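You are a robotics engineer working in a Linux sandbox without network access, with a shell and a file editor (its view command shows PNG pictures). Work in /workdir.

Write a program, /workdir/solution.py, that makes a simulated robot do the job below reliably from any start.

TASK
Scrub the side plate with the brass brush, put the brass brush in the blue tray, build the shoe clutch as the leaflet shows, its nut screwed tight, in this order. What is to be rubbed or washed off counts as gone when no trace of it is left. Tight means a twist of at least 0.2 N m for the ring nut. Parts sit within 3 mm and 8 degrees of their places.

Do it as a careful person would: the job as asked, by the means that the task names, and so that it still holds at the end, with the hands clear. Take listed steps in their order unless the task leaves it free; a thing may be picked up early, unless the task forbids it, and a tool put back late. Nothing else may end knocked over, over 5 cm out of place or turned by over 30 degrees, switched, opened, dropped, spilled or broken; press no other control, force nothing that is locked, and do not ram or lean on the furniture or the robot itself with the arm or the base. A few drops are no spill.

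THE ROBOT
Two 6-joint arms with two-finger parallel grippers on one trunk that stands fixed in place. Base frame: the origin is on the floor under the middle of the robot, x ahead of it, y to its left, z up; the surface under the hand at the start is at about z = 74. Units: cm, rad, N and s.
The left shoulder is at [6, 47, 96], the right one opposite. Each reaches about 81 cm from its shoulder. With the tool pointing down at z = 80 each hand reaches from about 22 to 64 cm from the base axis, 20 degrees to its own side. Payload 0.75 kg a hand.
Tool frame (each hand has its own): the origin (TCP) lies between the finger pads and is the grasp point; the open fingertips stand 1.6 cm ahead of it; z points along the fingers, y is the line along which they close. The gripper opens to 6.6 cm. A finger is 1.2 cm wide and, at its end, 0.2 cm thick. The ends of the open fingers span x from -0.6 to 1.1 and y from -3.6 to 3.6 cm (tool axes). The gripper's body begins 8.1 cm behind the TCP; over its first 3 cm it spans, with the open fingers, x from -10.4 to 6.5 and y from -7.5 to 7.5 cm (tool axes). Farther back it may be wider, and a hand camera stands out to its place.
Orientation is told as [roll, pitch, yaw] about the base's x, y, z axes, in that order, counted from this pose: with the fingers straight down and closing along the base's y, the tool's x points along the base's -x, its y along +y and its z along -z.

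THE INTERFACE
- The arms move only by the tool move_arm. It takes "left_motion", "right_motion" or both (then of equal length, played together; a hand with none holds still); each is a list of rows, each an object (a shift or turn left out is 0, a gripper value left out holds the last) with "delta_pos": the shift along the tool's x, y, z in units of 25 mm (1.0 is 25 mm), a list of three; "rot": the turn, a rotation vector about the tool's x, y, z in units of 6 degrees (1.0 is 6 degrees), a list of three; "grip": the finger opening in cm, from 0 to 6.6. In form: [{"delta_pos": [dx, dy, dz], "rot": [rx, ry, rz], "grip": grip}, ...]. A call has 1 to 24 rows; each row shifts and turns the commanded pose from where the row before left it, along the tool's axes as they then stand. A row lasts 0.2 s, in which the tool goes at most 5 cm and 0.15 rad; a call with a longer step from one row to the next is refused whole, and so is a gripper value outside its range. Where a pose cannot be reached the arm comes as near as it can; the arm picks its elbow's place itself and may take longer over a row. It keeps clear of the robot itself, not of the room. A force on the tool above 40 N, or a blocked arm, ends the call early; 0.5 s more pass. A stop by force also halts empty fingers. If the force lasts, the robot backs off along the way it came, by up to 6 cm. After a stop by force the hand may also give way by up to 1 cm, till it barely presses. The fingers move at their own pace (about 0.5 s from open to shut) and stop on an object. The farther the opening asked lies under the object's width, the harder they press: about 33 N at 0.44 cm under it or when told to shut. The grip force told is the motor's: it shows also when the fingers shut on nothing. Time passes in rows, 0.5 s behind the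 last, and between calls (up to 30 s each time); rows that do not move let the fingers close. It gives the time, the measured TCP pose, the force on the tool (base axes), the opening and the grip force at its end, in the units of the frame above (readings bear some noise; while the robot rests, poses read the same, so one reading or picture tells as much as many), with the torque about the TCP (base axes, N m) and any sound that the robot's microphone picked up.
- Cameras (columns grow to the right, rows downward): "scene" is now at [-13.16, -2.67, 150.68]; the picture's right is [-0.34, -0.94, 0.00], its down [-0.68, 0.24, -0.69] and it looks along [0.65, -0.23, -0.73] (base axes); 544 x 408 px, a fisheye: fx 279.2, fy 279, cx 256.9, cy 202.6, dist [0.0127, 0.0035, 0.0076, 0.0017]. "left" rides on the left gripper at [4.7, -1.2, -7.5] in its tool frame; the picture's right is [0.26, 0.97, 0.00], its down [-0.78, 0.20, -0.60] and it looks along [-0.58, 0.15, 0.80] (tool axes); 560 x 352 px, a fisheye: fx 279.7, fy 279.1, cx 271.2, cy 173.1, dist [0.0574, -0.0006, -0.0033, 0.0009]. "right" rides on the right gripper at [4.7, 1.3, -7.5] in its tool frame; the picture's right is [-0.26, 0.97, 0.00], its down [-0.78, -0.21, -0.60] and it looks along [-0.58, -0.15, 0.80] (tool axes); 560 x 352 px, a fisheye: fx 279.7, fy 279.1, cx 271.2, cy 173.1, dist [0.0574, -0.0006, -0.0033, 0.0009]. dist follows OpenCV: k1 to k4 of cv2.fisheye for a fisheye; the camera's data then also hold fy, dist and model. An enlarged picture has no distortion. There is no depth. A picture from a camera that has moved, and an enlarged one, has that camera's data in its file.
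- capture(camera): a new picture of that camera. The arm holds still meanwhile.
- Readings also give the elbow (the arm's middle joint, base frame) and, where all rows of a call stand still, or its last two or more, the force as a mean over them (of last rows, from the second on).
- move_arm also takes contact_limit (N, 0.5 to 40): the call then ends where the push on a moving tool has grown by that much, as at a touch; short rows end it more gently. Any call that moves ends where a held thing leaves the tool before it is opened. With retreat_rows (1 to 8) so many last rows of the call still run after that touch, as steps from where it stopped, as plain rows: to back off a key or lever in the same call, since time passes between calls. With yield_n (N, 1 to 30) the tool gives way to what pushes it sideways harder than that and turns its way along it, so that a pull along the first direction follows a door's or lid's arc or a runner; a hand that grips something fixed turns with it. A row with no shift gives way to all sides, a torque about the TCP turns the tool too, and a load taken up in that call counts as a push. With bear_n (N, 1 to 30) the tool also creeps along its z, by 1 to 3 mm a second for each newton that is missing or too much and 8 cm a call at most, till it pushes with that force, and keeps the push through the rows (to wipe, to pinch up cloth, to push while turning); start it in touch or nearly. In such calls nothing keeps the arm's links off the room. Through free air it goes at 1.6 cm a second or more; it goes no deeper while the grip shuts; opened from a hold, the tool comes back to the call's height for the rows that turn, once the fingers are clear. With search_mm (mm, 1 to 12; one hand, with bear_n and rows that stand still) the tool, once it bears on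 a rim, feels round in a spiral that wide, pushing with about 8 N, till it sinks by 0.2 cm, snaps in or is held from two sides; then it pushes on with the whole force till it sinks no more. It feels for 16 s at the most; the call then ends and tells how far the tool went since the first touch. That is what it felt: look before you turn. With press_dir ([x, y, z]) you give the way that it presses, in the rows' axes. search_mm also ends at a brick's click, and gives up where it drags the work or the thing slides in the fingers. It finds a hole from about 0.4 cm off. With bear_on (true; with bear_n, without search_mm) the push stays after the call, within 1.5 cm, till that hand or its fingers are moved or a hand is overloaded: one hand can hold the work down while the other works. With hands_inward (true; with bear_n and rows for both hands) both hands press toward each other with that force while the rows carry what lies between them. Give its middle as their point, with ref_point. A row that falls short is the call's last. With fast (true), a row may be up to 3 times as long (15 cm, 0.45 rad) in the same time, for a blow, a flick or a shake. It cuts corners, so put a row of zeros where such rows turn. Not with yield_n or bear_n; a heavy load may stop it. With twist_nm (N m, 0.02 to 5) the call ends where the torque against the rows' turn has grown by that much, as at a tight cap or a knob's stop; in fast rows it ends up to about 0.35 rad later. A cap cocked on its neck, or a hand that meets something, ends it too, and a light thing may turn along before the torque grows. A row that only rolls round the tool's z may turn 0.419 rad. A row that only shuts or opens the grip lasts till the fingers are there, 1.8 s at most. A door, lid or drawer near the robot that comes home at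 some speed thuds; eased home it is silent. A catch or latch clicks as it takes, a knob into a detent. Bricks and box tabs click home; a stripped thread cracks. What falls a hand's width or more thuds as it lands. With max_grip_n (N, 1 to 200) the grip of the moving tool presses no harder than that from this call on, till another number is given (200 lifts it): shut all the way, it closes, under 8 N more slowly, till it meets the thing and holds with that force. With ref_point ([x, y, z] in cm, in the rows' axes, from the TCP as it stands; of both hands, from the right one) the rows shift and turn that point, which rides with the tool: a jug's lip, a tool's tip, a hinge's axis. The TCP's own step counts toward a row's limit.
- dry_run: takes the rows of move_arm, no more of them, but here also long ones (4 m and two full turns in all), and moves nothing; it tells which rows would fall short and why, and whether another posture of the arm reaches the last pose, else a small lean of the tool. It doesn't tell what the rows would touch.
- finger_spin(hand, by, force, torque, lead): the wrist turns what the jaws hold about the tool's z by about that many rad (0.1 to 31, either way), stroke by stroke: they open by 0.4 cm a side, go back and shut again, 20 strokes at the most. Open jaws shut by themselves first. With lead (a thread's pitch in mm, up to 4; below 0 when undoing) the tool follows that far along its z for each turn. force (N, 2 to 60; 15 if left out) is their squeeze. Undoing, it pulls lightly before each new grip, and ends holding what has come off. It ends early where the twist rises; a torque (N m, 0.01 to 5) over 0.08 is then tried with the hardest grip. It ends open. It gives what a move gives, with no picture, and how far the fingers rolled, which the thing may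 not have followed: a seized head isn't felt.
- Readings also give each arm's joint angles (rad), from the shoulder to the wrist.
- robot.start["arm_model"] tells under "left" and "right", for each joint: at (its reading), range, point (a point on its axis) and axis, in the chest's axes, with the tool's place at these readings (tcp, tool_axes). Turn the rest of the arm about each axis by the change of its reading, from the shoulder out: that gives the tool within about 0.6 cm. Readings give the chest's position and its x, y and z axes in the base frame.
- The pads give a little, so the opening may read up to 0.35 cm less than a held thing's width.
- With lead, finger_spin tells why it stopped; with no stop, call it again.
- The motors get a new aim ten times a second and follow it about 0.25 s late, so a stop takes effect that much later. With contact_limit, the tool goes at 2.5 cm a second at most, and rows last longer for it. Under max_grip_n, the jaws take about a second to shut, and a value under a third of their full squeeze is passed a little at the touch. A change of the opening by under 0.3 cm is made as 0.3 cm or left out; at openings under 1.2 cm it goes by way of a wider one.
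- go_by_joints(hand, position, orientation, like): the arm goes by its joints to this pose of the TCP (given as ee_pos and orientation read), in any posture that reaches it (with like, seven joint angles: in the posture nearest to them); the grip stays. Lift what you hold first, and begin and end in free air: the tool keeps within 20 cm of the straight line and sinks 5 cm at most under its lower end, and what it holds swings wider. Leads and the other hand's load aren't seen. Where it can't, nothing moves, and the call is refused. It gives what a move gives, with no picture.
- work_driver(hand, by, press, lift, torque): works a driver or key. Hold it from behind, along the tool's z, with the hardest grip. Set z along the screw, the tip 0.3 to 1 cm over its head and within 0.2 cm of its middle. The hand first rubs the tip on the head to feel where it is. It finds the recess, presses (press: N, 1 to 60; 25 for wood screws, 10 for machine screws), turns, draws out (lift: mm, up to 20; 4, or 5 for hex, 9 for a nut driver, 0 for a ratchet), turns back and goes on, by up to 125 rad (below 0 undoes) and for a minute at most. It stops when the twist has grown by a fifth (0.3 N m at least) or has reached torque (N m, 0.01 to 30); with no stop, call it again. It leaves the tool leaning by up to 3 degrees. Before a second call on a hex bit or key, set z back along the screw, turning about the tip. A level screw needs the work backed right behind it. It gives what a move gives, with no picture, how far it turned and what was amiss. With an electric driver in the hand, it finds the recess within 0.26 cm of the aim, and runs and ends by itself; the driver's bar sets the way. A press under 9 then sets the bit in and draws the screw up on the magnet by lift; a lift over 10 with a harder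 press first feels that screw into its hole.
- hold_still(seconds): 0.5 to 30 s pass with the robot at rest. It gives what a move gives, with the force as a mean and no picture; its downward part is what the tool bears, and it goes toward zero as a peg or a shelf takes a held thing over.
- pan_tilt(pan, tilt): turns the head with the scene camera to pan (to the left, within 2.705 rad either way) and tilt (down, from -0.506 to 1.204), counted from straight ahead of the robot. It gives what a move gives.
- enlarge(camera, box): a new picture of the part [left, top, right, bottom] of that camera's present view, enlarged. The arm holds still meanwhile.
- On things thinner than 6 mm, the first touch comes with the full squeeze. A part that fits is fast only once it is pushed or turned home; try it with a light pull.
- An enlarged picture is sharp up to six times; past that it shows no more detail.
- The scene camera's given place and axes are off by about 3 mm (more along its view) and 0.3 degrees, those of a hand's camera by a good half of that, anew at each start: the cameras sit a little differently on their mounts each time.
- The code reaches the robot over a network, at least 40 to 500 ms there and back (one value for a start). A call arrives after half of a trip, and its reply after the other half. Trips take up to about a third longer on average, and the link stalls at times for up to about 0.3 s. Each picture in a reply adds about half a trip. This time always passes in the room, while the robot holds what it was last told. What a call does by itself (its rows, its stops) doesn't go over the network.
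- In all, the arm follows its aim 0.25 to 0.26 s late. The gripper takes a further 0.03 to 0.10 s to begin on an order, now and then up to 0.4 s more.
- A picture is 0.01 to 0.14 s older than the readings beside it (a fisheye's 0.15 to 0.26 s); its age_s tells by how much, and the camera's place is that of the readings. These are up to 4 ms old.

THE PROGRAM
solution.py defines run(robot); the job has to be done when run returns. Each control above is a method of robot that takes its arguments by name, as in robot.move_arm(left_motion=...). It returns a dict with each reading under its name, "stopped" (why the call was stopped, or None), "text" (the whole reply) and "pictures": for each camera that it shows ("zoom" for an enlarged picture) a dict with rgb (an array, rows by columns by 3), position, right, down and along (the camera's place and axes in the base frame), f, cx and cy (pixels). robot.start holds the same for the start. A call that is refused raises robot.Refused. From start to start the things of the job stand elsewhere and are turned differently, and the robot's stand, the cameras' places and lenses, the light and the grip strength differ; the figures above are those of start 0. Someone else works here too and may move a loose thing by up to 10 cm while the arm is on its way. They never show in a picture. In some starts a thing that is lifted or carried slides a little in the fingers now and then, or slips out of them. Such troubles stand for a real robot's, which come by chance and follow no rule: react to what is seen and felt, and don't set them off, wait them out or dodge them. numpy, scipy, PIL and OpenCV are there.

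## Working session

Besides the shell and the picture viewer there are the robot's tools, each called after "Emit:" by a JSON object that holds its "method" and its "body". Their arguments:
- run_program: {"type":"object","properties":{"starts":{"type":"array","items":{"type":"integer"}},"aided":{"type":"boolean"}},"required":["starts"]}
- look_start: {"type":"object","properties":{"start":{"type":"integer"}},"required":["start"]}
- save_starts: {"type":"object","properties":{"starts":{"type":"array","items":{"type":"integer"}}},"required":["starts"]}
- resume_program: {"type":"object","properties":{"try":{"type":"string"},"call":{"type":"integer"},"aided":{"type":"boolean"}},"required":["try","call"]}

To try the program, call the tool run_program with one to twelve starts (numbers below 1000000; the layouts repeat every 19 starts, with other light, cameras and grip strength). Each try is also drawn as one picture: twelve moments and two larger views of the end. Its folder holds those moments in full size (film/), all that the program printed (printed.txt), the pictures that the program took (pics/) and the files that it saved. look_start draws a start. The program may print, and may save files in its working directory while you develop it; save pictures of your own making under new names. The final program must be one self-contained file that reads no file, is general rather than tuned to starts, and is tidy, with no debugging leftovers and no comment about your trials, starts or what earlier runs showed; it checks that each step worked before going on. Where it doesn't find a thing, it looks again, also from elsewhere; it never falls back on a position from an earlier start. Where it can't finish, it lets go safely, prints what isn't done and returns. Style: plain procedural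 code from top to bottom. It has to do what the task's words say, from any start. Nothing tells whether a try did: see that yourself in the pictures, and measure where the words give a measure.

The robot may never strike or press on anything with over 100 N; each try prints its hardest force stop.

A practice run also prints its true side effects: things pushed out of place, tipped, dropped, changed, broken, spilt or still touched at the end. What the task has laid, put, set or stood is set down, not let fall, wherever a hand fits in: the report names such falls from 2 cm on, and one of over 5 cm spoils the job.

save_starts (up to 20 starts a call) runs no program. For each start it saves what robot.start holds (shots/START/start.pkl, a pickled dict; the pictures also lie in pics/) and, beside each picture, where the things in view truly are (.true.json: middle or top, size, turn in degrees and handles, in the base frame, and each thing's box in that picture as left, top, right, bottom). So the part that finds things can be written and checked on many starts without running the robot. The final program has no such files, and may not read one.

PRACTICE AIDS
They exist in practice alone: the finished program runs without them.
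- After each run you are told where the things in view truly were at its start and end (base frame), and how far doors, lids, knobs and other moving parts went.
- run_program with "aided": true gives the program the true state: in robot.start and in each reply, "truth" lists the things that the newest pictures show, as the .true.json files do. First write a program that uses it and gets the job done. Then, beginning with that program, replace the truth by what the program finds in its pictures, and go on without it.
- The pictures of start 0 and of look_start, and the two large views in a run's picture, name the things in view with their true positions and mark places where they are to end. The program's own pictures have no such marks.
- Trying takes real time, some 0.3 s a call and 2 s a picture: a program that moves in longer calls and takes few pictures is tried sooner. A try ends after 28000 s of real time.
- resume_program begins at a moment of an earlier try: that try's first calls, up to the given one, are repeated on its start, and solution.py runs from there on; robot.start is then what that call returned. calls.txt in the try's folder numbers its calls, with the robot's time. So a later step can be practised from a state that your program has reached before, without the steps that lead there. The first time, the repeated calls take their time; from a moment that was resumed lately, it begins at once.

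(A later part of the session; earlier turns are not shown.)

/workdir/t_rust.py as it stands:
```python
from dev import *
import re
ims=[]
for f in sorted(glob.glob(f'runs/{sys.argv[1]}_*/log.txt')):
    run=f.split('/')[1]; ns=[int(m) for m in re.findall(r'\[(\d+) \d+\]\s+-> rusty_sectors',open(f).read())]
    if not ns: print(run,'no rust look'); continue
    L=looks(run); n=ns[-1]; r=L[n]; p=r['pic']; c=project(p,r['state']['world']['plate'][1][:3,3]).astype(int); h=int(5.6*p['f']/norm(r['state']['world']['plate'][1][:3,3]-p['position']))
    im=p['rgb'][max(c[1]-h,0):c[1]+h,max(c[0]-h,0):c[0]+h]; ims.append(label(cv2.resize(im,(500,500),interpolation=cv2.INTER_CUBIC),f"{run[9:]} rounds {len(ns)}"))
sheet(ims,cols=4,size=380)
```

```bash
cd /workdir && ls runs | tail -14 && python3 t_rust.py 020 && wc -l solution.py src/*.py
```

```text
019_start129
019_start131
020_start133
020_start134
020_start135
020_start136
020_start137
020_start138
020_start139
020_start140
020_start141
020_start142
020_start143
020_start144
  2440 solution.py
   106 src/a_base.py
   170 src/b_shapes.py
   227 src/c_vision.py
   254 src/d_arm.py
   362 src/e_survey.py
   353 src/f_plan.py
   374 src/g_hands.py
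   118 src/h_scrub.py
   336 src/i_build.py
    55 src/y_main.py
  4795 total
```

View /workdir/v/a.png

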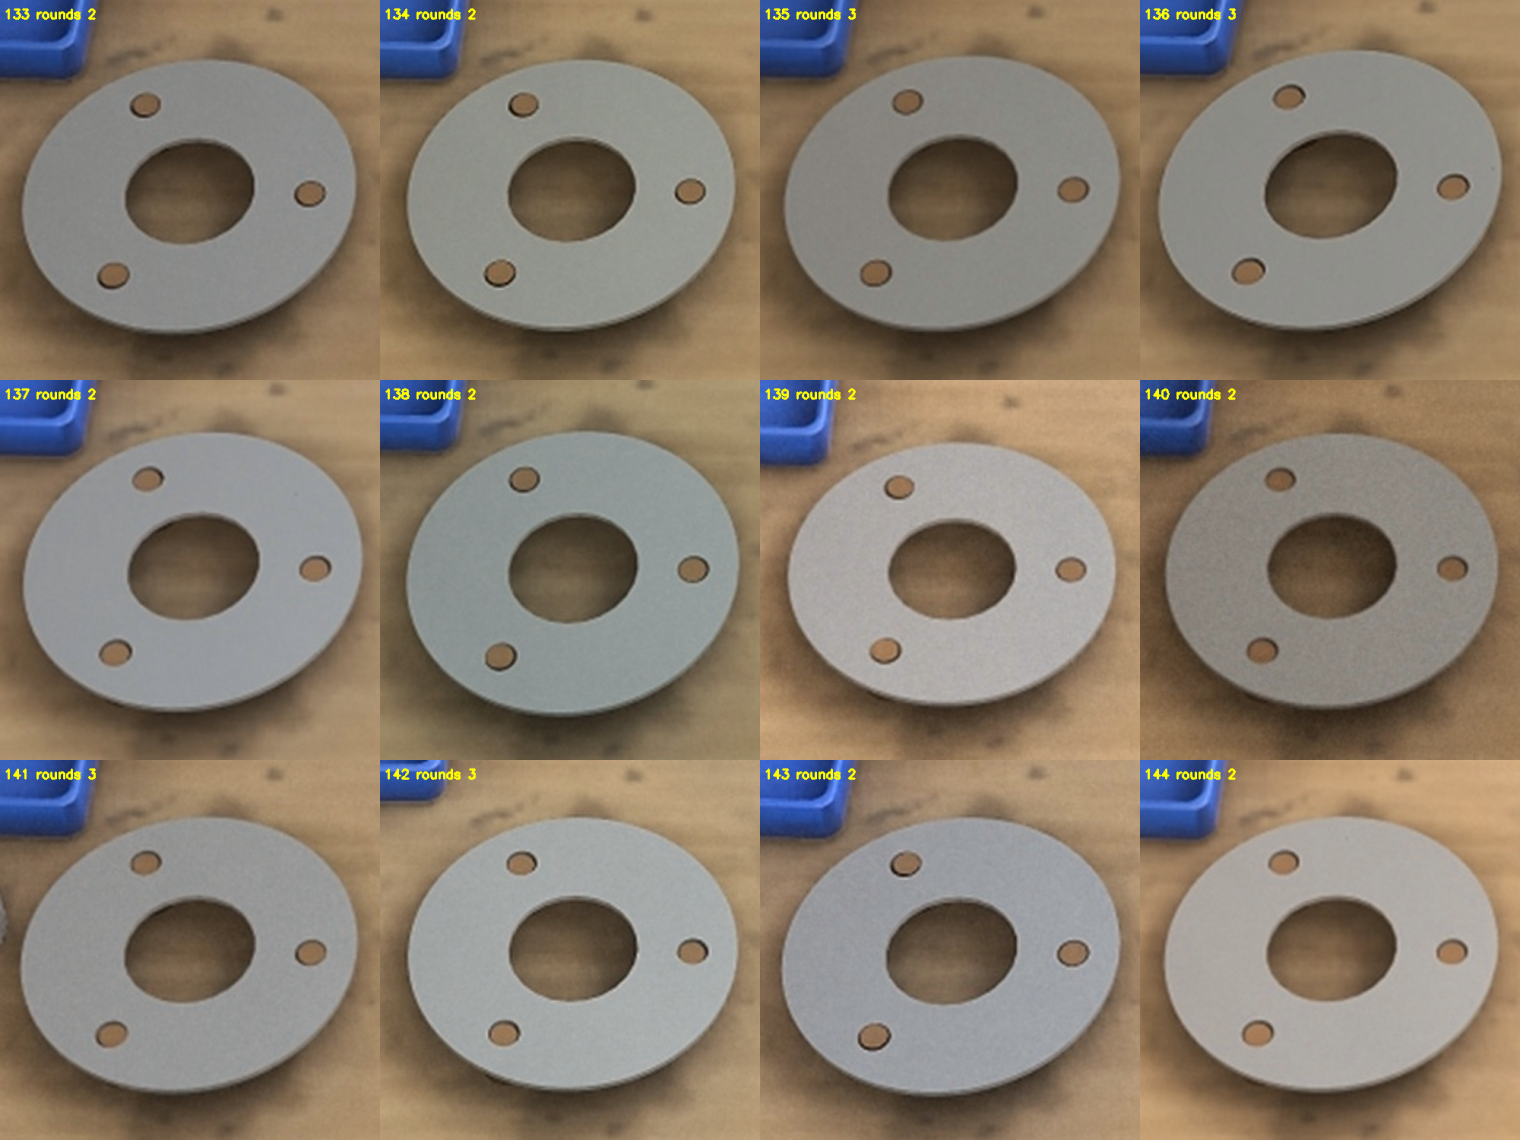

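```bash
cd /workdir && cat src/a_base.py src/b_shapes.py src/c_vision.py
```

```text
"""Scrub the side plate, put the brush in its tray and build the shoe clutch.

Parts are found by fitting the edges of their shapes to enlarged pictures. The hand cameras also
tell where the soft arms truly are, so every grasp and every fit is steered by sight.
Lengths are in cm; poses are 4 x 4 matrices in the base frame unless their name says otherwise.
"""
import contextlib
import itertools

import cv2
import numpy as np
from scipy.spatial.transform import Rotation

TABLE_Z = 74.0
BOARD_Z = TABLE_Z + 1.2
HANDS = ("left", "right")
UP = np.array([0.0, 0.0, 1.0])
TOOL_DOWN = np.diag([-1.0, 1.0, -1.0])
rad = np.radians
norm = np.linalg.norm
chance = np.random.default_rng(0)


class Failed(Exception):
    """A step did not work; the message tells what was seen or felt."""


# ---------------------------------------------------------------- geometry

def turn(vector):
    return cv2.Rodrigues(np.asarray(vector, float))[0]


def turn_vector(matrix):
    return Rotation.from_matrix(matrix[:3, :3]).as_rotvec()


def rot_x(angle):
    return turn([angle, 0, 0])


def rot_y(angle):
    return turn([0, angle, 0])


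def rot_z(angle):
    return turn([0, 0, angle])


def frame(position=(0, 0, 0), axes=np.eye(3)):
    pose = np.eye(4)
    pose[:3, :3], pose[:3, 3] = axes, position
    return pose


def inverse(pose):
    return frame(-pose[:3, :3].T @ pose[:3, 3], pose[:3, :3].T)


def apply(pose, points):
    return np.asarray(points, float) @ pose[:3, :3].T + pose[:3, 3]


def shifted(pose, shift):
    return frame(pose[:3, 3] + shift, pose[:3, :3])


def raised_by(poses, height):
    return frame(height * UP) @ poses


def backed_off(tools, distance):
    return tools @ frame(-distance * UP)


def turned_about(pose, point, vector):
    rotation = turn(vector)
    return frame(point + rotation @ (pose[:3, 3] - point), rotation @ pose[:3, :3])


def yaw_of(pose):
    return np.arctan2(pose[1, 0], pose[0, 0])


def lean_of(pose):
    return np.arccos(np.clip(pose[2, 2], -1, 1))


def wrap(angle, period=2 * np.pi):
    return (angle + period / 2) % period - period / 2


def unit(vector):
    return vector / max(norm(vector), 1e-9)


def polar(radius, degrees, z=0.0):
    return np.array([radius * np.cos(rad(degrees)), radius * np.sin(rad(degrees)), z])


def turn_between(a, b):
    """The shortest rotation vector that takes the unit vector a to b."""
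    axis = np.cross(a, b)
    return unit(axis) * np.arctan2(norm(axis), a @ b)


# ---------------------------------------------------------------- the shapes of the things
# An edge is a table of points with their tangents. A solid is an upright ring sector
# (x, y, inner radius, outer radius, first angle, last angle, bottom, top) or a box (low, high).

def arc(centre, radius, first=0, last=360, step=0.2):
    count = max(10, int(radius * rad(last - first) / step))
    a = rad(first + (last - first) * (np.arange(count) + 0.5) / count)
    ring = np.c_[np.cos(a), np.sin(a), 0 * a]
    return np.c_[np.asarray(centre) + radius * ring, np.cross(UP, ring)]


def line(start, end, step=0.2):
    start, end = np.asarray(start, float), np.asarray(end, float)
    count = max(2, int(norm(end - start) / step))
    along = (np.arange(count)[:, None] + 0.5) / count
    return np.c_[start + along * (end - start), np.tile(unit(end - start), (count, 1))]


def rectangle(x0, x1, y0, y1, z, step=0.4):
    corners = [(x0, y0, z), (x1, y0, z), (x1, y1, z), (x0, y1, z)]
    return np.vstack([line(corners[i - 1], corners[i], step) for i in range(4)])


def rod(centre, radius, bottom, top):
    return (centre[0], centre[1], 0.0, radius, -180, 180, bottom, top)


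def shape(name, edges, middle, radius, rings=(), boxes=(), rods=(), period=None):
    """rods are solids whose outlines count as edges; period is the turn that looks the same."""
    rings, skin = list(rings) + list(rods), [np.zeros((0, 6))]
    for x, y, inner, outer, first, last, bottom, top in rings:
        skin += [arc((x, y, z), r, first, last, 0.8) for r in (inner, outer) if r
                 for z in np.linspace(bottom, top, 2 + (top - bottom > 1))]
    skin = [np.vstack(skin)[:, :3]] + [list(itertools.product(*zip(*box))) for box in boxes]
    return dict(name=name, edges=np.vstack(edges), middle=np.array(middle, float), radius=radius, rings=rings,
                boxes=list(boxes), rods=list(rods), period=period, skin=np.vstack(skin))


PIN_CIRCLE, PIN_TOP, DISC_TOP, SHAFT_TOP = 3.5, 5.6, 3.3, 9.8
SHOE_HEIGHT, NUT_HEIGHT, DRUM_HEIGHT = 1.5, 1.2, 4.8
O = np.zeros(3)


def holder_shape():
    edges = [rectangle(-6.94, 6.94, -6.94, 6.94, 1.34, 0.7), arc(DISC_TOP * UP, 4.89, step=0.3),
             arc(3.0 * UP, 4.89, step=0.6), arc(3.4 * UP, 1.29), arc(8.04 * UP, 0.84),
             arc(SHAFT_TOP * UP, 0.5)]
    rods = [rod(O, 0.843, 3.4, 8.0), rod(O, 0.585, 8.2, 9.7)]
    for place in (0, 120, 240):
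        for angle, radius, top, tip, bevel in ((0, 0.393, PIN_TOP, 0.267, 0.2), (72, 0.288, 4.6, 0.192, 0.15)):
            foot = polar(PIN_CIRCLE, place + angle)
            edges += [arc(foot + top * UP, tip), arc(foot + DISC_TOP * UP, radius)]
            rods.append(rod(foot, radius, DISC_TOP, top - bevel))
    return shape("holder", edges, (0, 0, 4), 8.0, [rod(O, 4.89, 3.0, DISC_TOP), rod(O, 1.8, 1.4, 3.0)],
                 [((-6.94, -6.94, -1), (6.94, 6.94, 1.34))], rods)


def shoe_shape():
    top, inner, outer = SHOE_HEIGHT, 2.443, 4.602
    edges = [arc(1.4 * UP, 4.895, 8, 88), arc(0.1 * UP, 4.895, 8, 88, 0.4), arc(O, outer, -15, 8, 0.4)]
    for z in (0, top):
        edges += [arc(z * UP, inner, -15, 90, 0.15), arc(polar(PIN_CIRCLE, 0, z), 0.424, step=0.13),
                  arc(polar(PIN_CIRCLE, 72, z), 0.345, step=0.13)]
        edges += [line(polar(inner, a, z), polar(outer, a, z), 0.15) for a in (-15.08, 90)]
    edges += [arc(top * UP, outer, -15, 90)]
    edges += [line(polar(r, a), polar(r, a, top), 0.15) for r in (inner, outer) for a in (-15.08, 90)]
    return shape("shoe", edges, polar(3.3, 38, top / 2), 3.8,
                 [(0, 0, inner, outer, -15.08, 90, 0, top), (0, 0, 4.5, 4.895, 8, 88, 0.1, 1.4)])


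def plate_shape():
    edges = [arc(0.2 * UP, 4.8, step=0.25), arc(O, 4.8, step=0.5), arc(0.2 * UP, 1.87, step=0.15), arc(O, 1.87, step=0.3)]
    edges += [arc(polar(PIN_CIRCLE, a, 0.2), 0.43, step=0.1) for a in (0, 120, 240)]
    rings = [(0, 0, inner, outer, -180, 180, 0, 0.2) for inner, outer in ((1.87, 3.8), (3.2, 4.8))]
    return shape("plate", edges, (0, 0, 0.1), 5.0, rings, period=rad(120))


def drum_shape():
    edges = [arc(2.69 * UP, 5.4, step=0.3), arc(O, 5.4, step=0.3), arc(DRUM_HEIGHT * UP, 0.864, step=0.1)]
    return shape("drum", edges, (0, 0, 2.8), 6.0, rods=[rod(O, 5.4, 0, 2.69), rod(O, 2.0, 2.69, DRUM_HEIGHT)], period=0)


def nut_shape():
    edges = [arc(z * UP, r, step=0.1) for z in (0, NUT_HEIGHT) for r in (1.405, 0.631)]
    return shape("nut", edges, (0, 0, NUT_HEIGHT / 2), 1.9, rods=[rod(O, 1.405, 0, NUT_HEIGHT)], period=0)


def brush_shape():
    """Its hulls are the corners of its orange pieces."""
    outline = [(-8.5, 0.31), (-7, 0.68), (-4, 0.8), (-0.5, 0.6), (1.5, 0.49), (4.2, 0.62), (8.5, 0.64)]
    edges, boxes = [], [((-7.3, -0.71, 2.0), (-0.68, 0.71, 3.02)), ((4.6, -0.5, 0), (8.1, 0.5, 1.33))]
    hulls = [list(itertools.product((-7.35, -0.62), (-0.72, 0.72), (2.0, 3.04)))]
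    for (x0, w0), (x1, w1) in zip(outline, outline[1:]):
        boxes.append(((x0, -min(w0, w1), 1.33), (x1, min(w0, w1), 2.03)))
        hulls.append([(x, side * w, z) for x, w in ((x0, w0), (x1, w1)) for side in (-1, 1) for z in (1.33, 2.03)])
        for side, z in itertools.product((-1, 1), (1.33,) if -8 < x0 < -1 else (1.33, 2.03)):
            edges.append(line((x0, side * w0, z), (x1, side * w1, z), 0.2))
    for x, width, bottom, top in ((-8.5, 0.31, 1.33, 2.03), (8.5, 0.64, 1.33, 2.03), (-7.35, 0.71, 2.2, 2.9), (-0.63, 0.71, 2.2, 2.9)):
        edges += [line((x, side * width, bottom), (x, side * width, top), 0.12) for side in (-1, 1)]
        edges += [line((x, -width, z), (x, width, z), 0.12) for z in ((bottom, top) if top < 2.5 else (3.04,))]
    edges += [line((-7.1, y, 3.02), (-0.9, y, 3.02), 0.3) for y in (-0.71, 0.71)]
    return dict(shape("brush", edges, (0, 0, 1.9), 9.0, boxes=boxes), hulls=np.array(hulls))


def tray_shape():
    edges = [rectangle(-10.2, 10.2, -3.35, 3.35, z) for z in (0.1, 1.75)] + [rectangle(-9.95, 9.95, -3.1, 3.1, 0.45)]
    boxes = [((-10.2, -3.35, 0), (10.2, 3.35, 0.4))]
    boxes += [((x, -3.35, 0), (x + 0.25, 3.35, 1.75)) for x in (-10.2, 9.95)]
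    boxes += [((-10.2, y, 0), (10.2, y + 0.25, 1.75)) for y in (-3.35, 3.1)]
    hulls = np.array([list(itertools.product((-10.2, 10.2), (-3.35, 3.35), (0, 1.75)))])
    return dict(shape("tray", edges, (0, 0, 0.9), 11.0, boxes=boxes, period=np.pi), hulls=hulls)


def board_shape():
    """The board with its brush rest and the plate's posts, on the table."""
    posts = [rod(PLATE_STAND + polar(PIN_CIRCLE, a), 0.7, -1, PLATE_STAND[2]) for a in (-90, 30, 150)]
    boxes = [((-16, -26, -9), (16, 26, 0)), ((-22.5, -70, -9), (60, 70, -1.2)), ((-12.35, 1.55, 0), (-8.45, 3.45, 1.33))]
    return shape("board", [rectangle(-16, 16, -26, 26, 0, 1.0)], O, 99.0, posts, boxes)


def surroundings_shape(board):
    """Where the leaflet stands behind the board, the basket to its left and the robot's trunk before it."""
    boxes = [((19.5, -70, -2), (60, 70, 27)), ((3, 27.5, -2), (60, 70, 12)), ((-60, -70, -2), (17 - board[0, 3], 70, 87 - BOARD_Z))]
    return shape("surroundings", [line(O, UP)], O, 99.0, boxes=boxes)


def finger_shape(opening):
    """The outlines of the finger ends as the hand camera sees them, in the tool's frame."""
    edges = []
    for side in (-1, 1):
        ends = [(-0.205, 0.02, 1.66), (0.757, 0.02, 1.66), (-1.5, 0.37, -2), (0.757, 0.29, 1.66), (1.51, 1.82, -2)]
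        a, b, c, d, e = (np.array(ends) + [0, opening / 2, 0]) * [1, side, 1]
        edges += [line(a, b, 0.06)[1:-1], line(a, c, 0.15)[1:], line(d, e, 0.15)[1:]]
    return shape("fingers", edges, UP, 5.0)


def hand_shape(opening):
    """A gripper as an obstacle, in its tool's frame."""
    half = opening / 2
    spans = [(-0.7, 1.1, half + 0.9, 0, 1.66), (-1.8, 1.7, half + 2.1, -3, 0), (-3, 2.5, half + 2.9, -6.3, -3),
             (-3.2, 3, 6.3, -8.1, -6.3), (-3, 3, 7.5, -11, -8.1), (-10.4, 6.5, 2.6, -13, -6.9), (-3.5, 3.5, 4, -22, -11)]
    return shape("hand", [line(O, UP)], -8 * UP, 16.0, boxes=[((x0, -y, z0), (x1, y, z1)) for x0, x1, y, z0, z1 in spans])


HOLES = {"shoe": [polar(PIN_CIRCLE, 0), polar(PIN_CIRCLE, 72)], "plate": [polar(PIN_CIRCLE, a) for a in (0, 120, 240)],
         "drum": [O], "nut": [O]}
PLATE_STAND = np.array([-9.8, 14.6, 1.4])
HOLDER, SHOE, PLATE, DRUM, NUT = holder_shape(), shoe_shape(), plate_shape(), drum_shape(), nut_shape()
BRUSH, TRAY, BOARD = brush_shape(), tray_shape(), board_shape()
PLATE_PIECES = np.array([[polar(r, a + b, 0.2) for r in (1.87, 4.8) for b in (0, 15)] for a in range(0, 360, 15)])


def clearance(thing, points):
    """The distance of points (in the thing's own frame) from its surface; below zero inside."""
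    x, y, z = points[..., 0], points[..., 1], points[..., 2]
    nearest = np.full(x.shape, np.inf)
    for cx, cy, inner, outer, first, last, bottom, top in thing["rings"]:
        r = np.hypot(x - cx, y - cy)
        gap = np.maximum(r - outer, np.maximum(bottom - z, z - top))
        if inner:
            gap = np.maximum(gap, inner - r)
        if last - first < 360:
            beyond = np.abs(wrap(np.arctan2(y - cy, x - cx) - rad(first + last) / 2)) - rad(last - first) / 2
            gap = np.maximum(gap, r * np.sin(np.minimum(beyond, np.pi / 2)))
        nearest = np.minimum(nearest, gap)
    for low, high in thing["boxes"]:
        nearest = np.minimum(nearest, np.maximum(low - points, points - high).max(-1))
    return nearest


# ---------------------------------------------------------------- fitting shapes to pictures

def camera_pose(picture):
    axes = np.c_[picture["right"], picture["down"], picture["along"]]
    return frame(picture["position"], Rotation.from_matrix(axes).as_matrix())


def seen_from(picture, pose):
    """The same picture with its camera put at another pose."""
    return dict(picture, position=pose[:3, 3], right=pose[:3, 0], down=pose[:3, 1], along=pose[:3, 2])


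def project(picture, points):
    d = np.asarray(points, float) - picture["position"]
    x, y, z = d @ picture["right"], d @ picture["down"], d @ picture["along"]
    if picture.get("model") == "fisheye":
        r = np.maximum(np.hypot(x, y), 1e-9)
        t = np.arctan2(r, z)
        scale = t * np.polyval(np.r_[picture["dist"][::-1], 1], t * t) / r
    else:
        scale = 1 / np.maximum(z, 0.5)
    return np.stack([picture["cx"] + picture["f"] * x * scale,
                     picture["cy"] + picture.get("fy", picture["f"]) * y * scale], -1)


def pixels_per_cm(picture, point):
    return picture["f"] / norm(point - picture["position"])


def on_plane(picture, pixels, z):
    """The points at height z that pixels of an enlarged picture show."""
    across = (np.asarray(pixels) - [picture["cx"], picture["cy"]]) / picture["f"]
    rays = across @ np.array([picture["right"], picture["down"]]) + picture["along"]
    return picture["position"] + rays * (z - picture["position"][2]) / rays[..., 2:]


def sample(image, pixels):
    pixels = pixels.astype(np.float32)
    return cv2.remap(image, pixels[..., 0], pixels[..., 1], cv2.INTER_LINEAR, borderMode=cv2.BORDER_REPLICATE)


def smooth(picture, sigma=1.0):
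    key = ("smooth", sigma)
    if key not in picture:
        picture[key] = cv2.GaussianBlur(16 * np.sqrt(picture["rgb"].astype(np.float32) + 4), (0, 0), sigma)
    return picture[key]


def tints(picture):
    """How much redder and how much bluer than green each pixel is."""
    if "tints" not in picture:
        logs = np.log(cv2.GaussianBlur(picture["rgb"].astype(np.float32), (0, 0), 0.7) + 6)
        picture["tints"] = logs[..., 0] - logs[..., 1], logs[..., 2] - logs[..., 1]
    return picture["tints"]


def painted(picture, clouds, margin=0):
    """The pixels within the outline of any of these clouds of points, or within a margin of it."""
    mask = np.zeros(picture["rgb"].shape[:2], np.uint8)
    for points in clouds:
        cv2.fillConvexPoly(mask, cv2.convexHull(np.round(project(picture, points)).astype(np.int32)), 1)
    return cv2.dilate(mask, np.ones((2 * margin + 1,) * 2)) > 0


def colour_match(picture, thing, pose):
    """How well the outline of the brush or the tray agrees with what has its colour there (0 to 1)."""
    red, blue = tints(picture)
    hulls = apply(pose, thing["hulls"])
    near = painted(picture, hulls, 20) & ~picture.get("mask", np.False_)
    sheen = (picture["rgb"][..., 0] > 200) & (red > 0.1) & (blue < -0.3 * red) & (blue > -0.9 * red)
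    coloured = sheen | (red > 0.42) & (blue < -0.2)
    if thing is TRAY:
        near, coloured = near & (red < 0.3), (red < -0.15) & (blue > 0.25)
    inside, coloured = painted(picture, hulls)[near], coloured[near]
    return (inside & coloured).sum() / max((inside | coloured).sum(), 1)


def edge_maps(picture, blur):
    """For eight directions, how clearly an edge runs near each pixel (0 to 1)."""
    key = ("edges", blur)
    if key not in picture:
        image = smooth(picture, 1.2)
        gx, gy = cv2.Sobel(image, -1, 1, 0) / 8, cv2.Sobel(image, -1, 0, 1) / 8
        xx, xy, yy = (gx * gx).sum(2), (gx * gy).sum(2), (gy * gy).sum(2)
        maps = []
        for a in np.arange(8, dtype=np.float32) * np.float32(np.pi / 8):
            c, s = np.cos(a), np.sin(a)
            across = np.maximum(c * c * xx + 2 * c * s * xy + s * s * yy, 0)
            g = np.maximum(np.sqrt(across) - 1.5 * np.sqrt(np.maximum(xx + yy - across, 0)) - 0.4, 0)
            maps.append(cv2.GaussianBlur(g / (g + 2.5), (0, 0), blur))
        picture[key] = np.array(maps)
    return picture[key]


RAY_STEPS = np.r_[0.06, 0.11, 0.18, np.arange(0.28, 2, 0.15), np.arange(2.1, 11, 0.3)]


def in_sight(picture, points, things):
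    """Which points the camera sees, past the things (shape, pose) and the picture's own mask."""
    pixels = project(picture, points)
    height, width = picture["rgb"].shape[:2]
    seen = (pixels > 3).all(1) & (pixels < [width - 4, height - 4]).all(1)
    if "mask" in picture:
        seen[seen] = ~picture["mask"][pixels[seen, 1].astype(int), pixels[seen, 0].astype(int)]
    for thing, pose in things:
        own, eye = apply(inverse(pose), points[seen]), apply(inverse(pose), picture["position"])
        rays = (eye - own) / norm(eye - own, axis=1)[:, None]
        path = (own[:, None] + RAY_STEPS[:, None] * rays[:, None]).astype(np.float32)
        seen[seen] = clearance(thing, path).min(1) > -0.015
    return seen


def visible_edges(picture, thing, pose, others=()):
    """The edge points that the camera sees; of those that coincide in the picture, as on a circle seen edge on, only one."""
    eye = apply(inverse(pose), picture["position"])
    edges = [thing["edges"]]
    for x, y, _, radius, _, _, bottom, top in thing["rods"]:
        facing = np.degrees(np.arctan2(eye[1] - y, eye[0] - x))
        spread = np.degrees(np.arccos(min(1, radius / np.hypot(eye[0] - x, eye[1] - y))))
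        for foot in (polar(radius, facing + side * spread) + [x, y, 0] for side in (-1, 1)):
            edges.append(line(foot + bottom * UP, foot + top * UP))
    edges = np.vstack(edges)
    edges = edges[in_sight(picture, apply(pose, edges[:, :3]), [(thing, pose), *others])]
    cells = np.round(project(picture, apply(pose, edges[:, :3])) / (0.12 * pixels_per_cm(picture, apply(pose, thing["middle"]))))
    return edges[np.unique(cells @ [1, 1j], return_index=True)[1]]


def edge_pixels(picture, edges, pose):
    """Where edge points fall in the picture, and the directions across them."""
    pixels = project(picture, apply(pose, edges[:, :3]))
    along = project(picture, apply(pose, edges[:, :3] + 0.01 * edges[:, 3:])) - pixels
    return pixels, along[:, ::-1] * [-1, 1] / np.maximum(norm(along, axis=1), 1e-9)[:, None]


def best_shift(picture, thing, pose, edges, reach, stride):
    """Slide a pose across the view by up to reach pixels to where its edges match best."""
    maps = edge_maps(picture, max(1.0, 0.8 * stride))
    pixels, across = edge_pixels(picture, edges, pose)
    bins = np.round(np.arctan2(across[:, 1], across[:, 0]) * 8 / np.pi).astype(int) % 8
    steps = np.arange(-(reach // stride), reach // stride + 1).astype(int) * stride
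    u = np.clip(np.round(pixels[:, :1]).astype(int) + steps, 0, maps.shape[2] - 1)
    v = np.clip(np.round(pixels[:, 1:]).astype(int) + steps, 0, maps.shape[1] - 1)
    votes = maps[bins[:, None, None], v[:, :, None], u[:, None, :]].mean(0)
    row, column = np.unravel_index(votes.argmax(), votes.shape)
    depth = (apply(pose, thing["middle"]) - picture["position"]) @ picture["along"]
    shift = (steps[column] * picture["right"] + steps[row] * picture["down"]) * depth / picture["f"]
    return shifted(pose, shift), votes.max()


def nearest_edges(picture, pixels, across, reach):
    """For each point, how far across its edge the picture's edge lies, and how clear that is."""
    offsets = np.arange(-reach - 1, reach + 1.01, 0.5)
    path = pixels[:, None] + offsets[:, None] * across[:, None]
    along = across[:, None, ::-1] * [-1, 1]
    profile = sum(sample(smooth(picture), path + k * along) for k in (-2, 0, 2)) / 3
    slope = norm(profile[:, 2:] - profile[:, :-2], axis=2)
    before, here, after, offsets = slope[:, :-2], slope[:, 1:-1], slope[:, 2:], offsets[2:-2]
    merit = here / (here + 5) * ((here >= after) & (here > before)) * np.exp(-(offsets / reach) ** 2)
    at = (np.arange(len(pixels)), merit.argmax(1))
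    bend = np.minimum(before[at] - 2 * here[at] + after[at], -1e-6)
    offset = offsets[at[1]] + 0.25 * np.clip((before[at] - after[at]) / bend, -1, 1)
    return offset, here[at] ** 2 / (here[at] ** 2 + 9) * (merit[at] > 0)


def refine(picture, thing, pose, others=(), reaches=(8, 6, 4, 3, 2, 2), slack=(1.0, 0.1), edges=None):
    """Pull a pose onto the picture's edges; slack is how far (cm, rad) it is expected to be off.

    Gives the pose and the share of the visible edge points that lie on an edge of the picture.
    From close by, the brush and the tray keep their roll, which a piece of them hardly shows."""
    prior, stiffness = pose, np.diag(np.repeat(1 / np.array(slack, float), 6 // len(slack)) ** 2)
    if "hulls" in thing and norm(pose[:3, 3] - picture["position"]) < 28:
        stiffness[3:, 3:] += 1e6 * np.outer(pose[:3, 0], pose[:3, 0])
    for step, reach in enumerate(reaches):
        if edges is None or step == len(reaches) // 2:
            edges = visible_edges(picture, thing, pose, others)
        if len(edges) < 20:
            return prior, 0.0
        pixels, across = edge_pixels(picture, edges, pose)
        offset, clear = nearest_edges(picture, pixels, across, reach)
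        points, middle = apply(pose, edges[:, :3]), apply(pose, thing["middle"])
        pull = np.stack([((project(picture, points + 0.001 * axis) - pixels) * across).sum(1) / 0.001
                         for axis in np.eye(3)], 1)
        jacobian = np.c_[pull, np.cross(points - middle, pull)]
        drift = np.r_[middle - apply(prior, thing["middle"]), turn_vector(pose @ inverse(prior))]
        change = np.zeros(6)
        for width in reach * np.array([0.7, 0.4, 0.3, 0.25, 0.25]):
            weight = 0.3 * clear / (1 + ((offset - jacobian @ change) / width) ** 2) ** 2
            change = np.linalg.solve(jacobian.T @ (weight[:, None] * jacobian) + stiffness,
                                     jacobian.T @ (weight * offset) - stiffness @ drift)
        pose = shifted(turned_about(pose, middle, change[3:]), change[:3])
    return pose, float(np.mean(clear * np.exp(-((offset - jacobian @ change) / 1.2) ** 2)))


def scattered(pose, point, turns, shifts):
    """Guesses around a pose, turned about a point and shifted by chance with these spreads."""
    return [shifted(turned_about(pose, point, chance.normal(0, turns, 3)), chance.normal(0, shifts, 3)) for _ in range(120)]


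def better_of(first, second, margin=0.04):
    """Of two fits (pose, quality), the second only if it is clearly better."""
    return second if second[1] > first[1] + margin else first


def fit(picture, thing, guesses, reach, others=(), slack=(1.0, 0.1), keep=3):
    """The best fit of a shape near any of the guessed poses, up to reach cm across the view, and its quality.

    The plate's holes are too small to draw the fit to them from far, so it is tried at several yaws."""
    def judged(pose, quality):
        return pose, 0.4 * quality + 0.6 * colour_match(picture, thing, pose) ** 2 if "hulls" in thing else quality

    scale = pixels_per_cm(picture, apply(guesses[0], thing["middle"]))
    stride = int(np.clip(reach * scale / 12, 2, 5))
    rough = []
    for guess in guesses:
        edges = visible_edges(picture, dict(thing, edges=thing["edges"][::2]), guess, others)
        if len(edges) >= 20:
            rough.append(judged(*best_shift(picture, thing, guess, edges, reach * scale, stride)))
    rough.sort(key=lambda found: -found[1])
    fine = [judged(*refine(picture, thing, pose, others, (3 * stride, 2 * stride, 6, 4, 3, 2, 2), slack))
            for pose, _ in rough[:keep]]
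    best = max(fine, key=lambda found: found[1], default=(guesses[0], 0.0))
    if thing is PLATE:
        spins = [refine(picture, thing, best[0] @ frame(axes=rot_z(rad(a))), others, (6, 4, 3, 2, 2), slack) for a in (-12, -8, -4, 4, 8, 12)]
        best = better_of(best, max(spins, key=lambda found: found[1]), 0.03)
    return best
```

```bash
cd /workdir && cat t_rust.py && cat src/h_scrub.py
```

```text
from dev import *
import re
ims=[]
for f in sorted(glob.glob(f'runs/{sys.argv[1]}_*/log.txt')):
    run=f.split('/')[1]; ns=[int(m) for m in re.findall(r'\[(\d+) \d+\]\s+-> rusty_sectors',open(f).read())]
    if not ns: print(run,'no rust look'); continue
    L=looks(run); n=ns[-1]; r=L[n]; p=r['pic']; c=project(p,r['state']['world']['plate'][1][:3,3]).astype(int); h=int(5.6*p['f']/norm(r['state']['world']['plate'][1][:3,3]-p['position']))
    im=p['rgb'][max(c[1]-h,0):c[1]+h,max(c[0]-h,0):c[0]+h]; ims.append(label(cv2.resize(im,(500,500),interpolation=cv2.INTER_CUBIC),f"{run[9:]} rounds {len(ns)}"))
sheet(ims,cols=4,size=380)
# ---------------------------------------------------------------- scrubbing

SECTORS = np.arange(30, 390, 60)
scrubbing = dict(owed=np.full(len(SECTORS), 2), radii=[4.0, 3.9, 3.5, 4.2, 3.7, 4.0, 3.4], rust_tint=None)
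done, doubts = set(), []


def brush_on_plate(azimuth, yaw, rise, side=0.0):
    """The bristles on the plate's ring at an azimuth; with the same yaw, the handle lies across the centre."""
    axes = rot_z(rad(yaw))
    point = pose_of("plate")[:3, 3] + polar(scrubbing["radii"][0], azimuth, 0.2 + rise) + polar(side, azimuth + 90)
    return frame(point - axes @ BRISTLES, axes)


def plate_face(robot):
    """Points of the plate's face as the head sees them, with their tint (red against blue) and brightness in %."""
    picture = zoom(robot, "scene", head["lens"], middle_of("plate"), 7)
    pose, quality = fit(picture, PLATE, spun(PLATE, pose_of("plate")), 1.5, (), (0.5, 0.5, 0.1, 0.02, 0.02, 0.1))
    if quality < CLEAR_ENOUGH["plate"] or lean_of(pose) > rad(5):
        raise Failed("the plate does not lie as it did")
    world["plate"] = (PLATE, pose)
    grid = np.array(list(itertools.product(np.arange(-4.6, 4.7, 0.1), np.arange(-4.6, 4.7, 0.1), [0.2])))
    from_holes = norm(grid[:, None, :2] - np.array(HOLES["plate"])[:, :2], axis=2).min(1)
    points = apply(pose, grid[(np.abs(norm(grid, axis=1) - 3.35) < 1.15) & (from_holes > 0.8)])
    logs = 100 * np.log(cv2.GaussianBlur(picture["rgb"].astype(np.float32), (0, 0), 2.5) + 1)
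    colours = sample(logs, project(picture, points)[None])[0]
    return points - pose[:3, 3], colours[:, 0] - colours[:, 2], colours.mean(1)


def rusty_sectors(robot):
    """Which sectors of the plate show rust: browner than bare steel, or darker than their surroundings."""
    points, tint, brightness = plate_face(robot)
    x, y = points[:, :2].T
    terms, keep = np.c_[np.ones(len(x)), x, y, x * x, x * y, y * y], np.ones(len(x), bool)
    for _ in range(4):
        shade = brightness - terms @ np.linalg.lstsq(terms[keep], brightness[keep], rcond=None)[0]
        keep = shade > -2
    rusty = (tint > min(scrubbing["rust_tint"] - 15, np.percentile(tint, 10) + 3)) | (shade < -4)
    off = np.abs(wrap(np.degrees(np.arctan2(y, x))[rusty] - SECTORS[:, None], 360))
    return (off < 36).sum(1) >= 15


def scrub_sector(robot, hand, azimuth, yaw):
    """Feel for the plate with the bristles and rub to and fro along its ring."""
    def tool(rise, side=0.0):
        return brush_on_plate(azimuth, yaw, rise, side) @ inverse(arms[hand]["in_hand"])

    move(robot, hand, by_joints(hand, tool_pose(hand), tool(1.2)))
    look_at(robot, hand, "plate", 0.8)
    touch = feel_down(robot, hand, tool(0))
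    check_load(hand)
    rubbed = follow(robot, hand, [tool(touch - 0.4, side) for side in 2.4 * np.sin(np.pi / 3 * np.arange(1, 25))])
    check_load(hand)
    go(robot, hand, raised_by(tool_pose(hand), 1.5))
    return rubbed


def scrub_plate(robot):
    """Scrub sector by sector, round after round, till each has had a further pass after it looked clean."""
    for name in ("plate", "brush"):
        search_for(robot, name)
    if lean_of(pose_of("plate")) > rad(5):
        return put_down(robot, *fetch(robot, "plate", free_spots("plate"), FLAT_PLATE_GRASPS, 3.0))
    if scrubbing["rust_tint"] is None:
        scrubbing["rust_tint"] = np.median(plate_face(robot)[1])
    goals = [brush_on_plate(a, a, 0.5) for a in range(0, 360, 30)]
    hand, _ = fetch(robot, "brush", goals, SCRUBBING_GRASP, 3.0, [min(HANDS, key=lambda h: norm(SHOULDERS[h] - middle_of("plate")))])
    owed, radii = scrubbing["owed"], scrubbing["radii"]

    def tool(azimuth, yaw, rise):
        return brush_on_plate(azimuth, yaw, rise) @ inverse(arms[hand]["in_hand"])

    neutral = min(range(0, 360, 3), key=lambda a: abs(joints_for(hand, as_read(hand, tool(a, a, 0)))[5]))
    angles = wrap(SECTORS - neutral, 360)
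    while owed.any() and len(radii) > 1:
        for count, k in enumerate([k for k in np.argsort(angles) if owed[k]]):
            azimuth, yaw = neutral + angles[k], neutral + np.clip(angles[k], -158, 158)
            if not count:
                travel(robot, hand, tool(azimuth, yaw, 3.0))
                look_at(robot, hand, "plate", 2.5)
            owed[k] -= scrub_sector(robot, hand, azimuth, yaw)
        travel(robot, hand, shifted(tool(neutral, neutral, 5.0), [-4, 16 * np.sign(SHOULDERS[hand][1]), 0]))
        owed[rusty_sectors(robot)] = 2
        radii.pop(0)
    if owed.any():
        doubts.append("the side plate may still show a trace of rust")
    done.add("scrubbing")


def brush_is_in_tray():
    """Whether the brush was laid in the tray and has not been seen elsewhere since."""
    if "brush laid" not in done or "brush" not in world:
        return "brush laid" in done
    x, y, z = apply(inverse(pose_of("tray")) @ pose_of("brush"), [(-8.5, 0, 1.7), (8.5, 0, 1.7)]).T
    return not hand_with("brush") and np.abs(x).max() < 10.05 and np.abs(y).max() < 3.3 and z.max() < 3.6


def stow_brush(robot):
    """Lay the brush in the tray; if it has come to lie on one end of the rim before, more toward the other end.

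    The fingers hide the tray's ends from the hand camera, so it tells nothing along the tray."""
    search_for(robot, "brush")
    along = pose_of("tray")[:3, 0]
    overhang = np.clip((middle_of("brush") - middle_of("tray")) @ along, -0.6, 0.6) * ("brush laid" in done)
    goals = [pose_of("tray") @ frame((-overhang, 0, 0.45), rot_z(rad(a)) @ rot_y(rad(-3))) for a in (0, 180)]
    hand = hand_with("brush")
    if hand:
        goal = max(goals, key=lambda goal: joint_room(hand, goal @ inverse(arms[hand]["in_hand"])))
    else:
        hand, goal = fetch(robot, "brush", goals, GRASPS["brush"], 4.0)
    travel(robot, hand, load_to(hand, raised_by(goal, 4)))
    before = middle_of("brush")
    look_at(robot, hand, "tray", 2.0)
    correct_hand(hand, shifted(tool_pose(hand), (before - middle_of("brush")) @ along * along))
    put_down(robot, hand, goal)
    done.add("brush laid")
```

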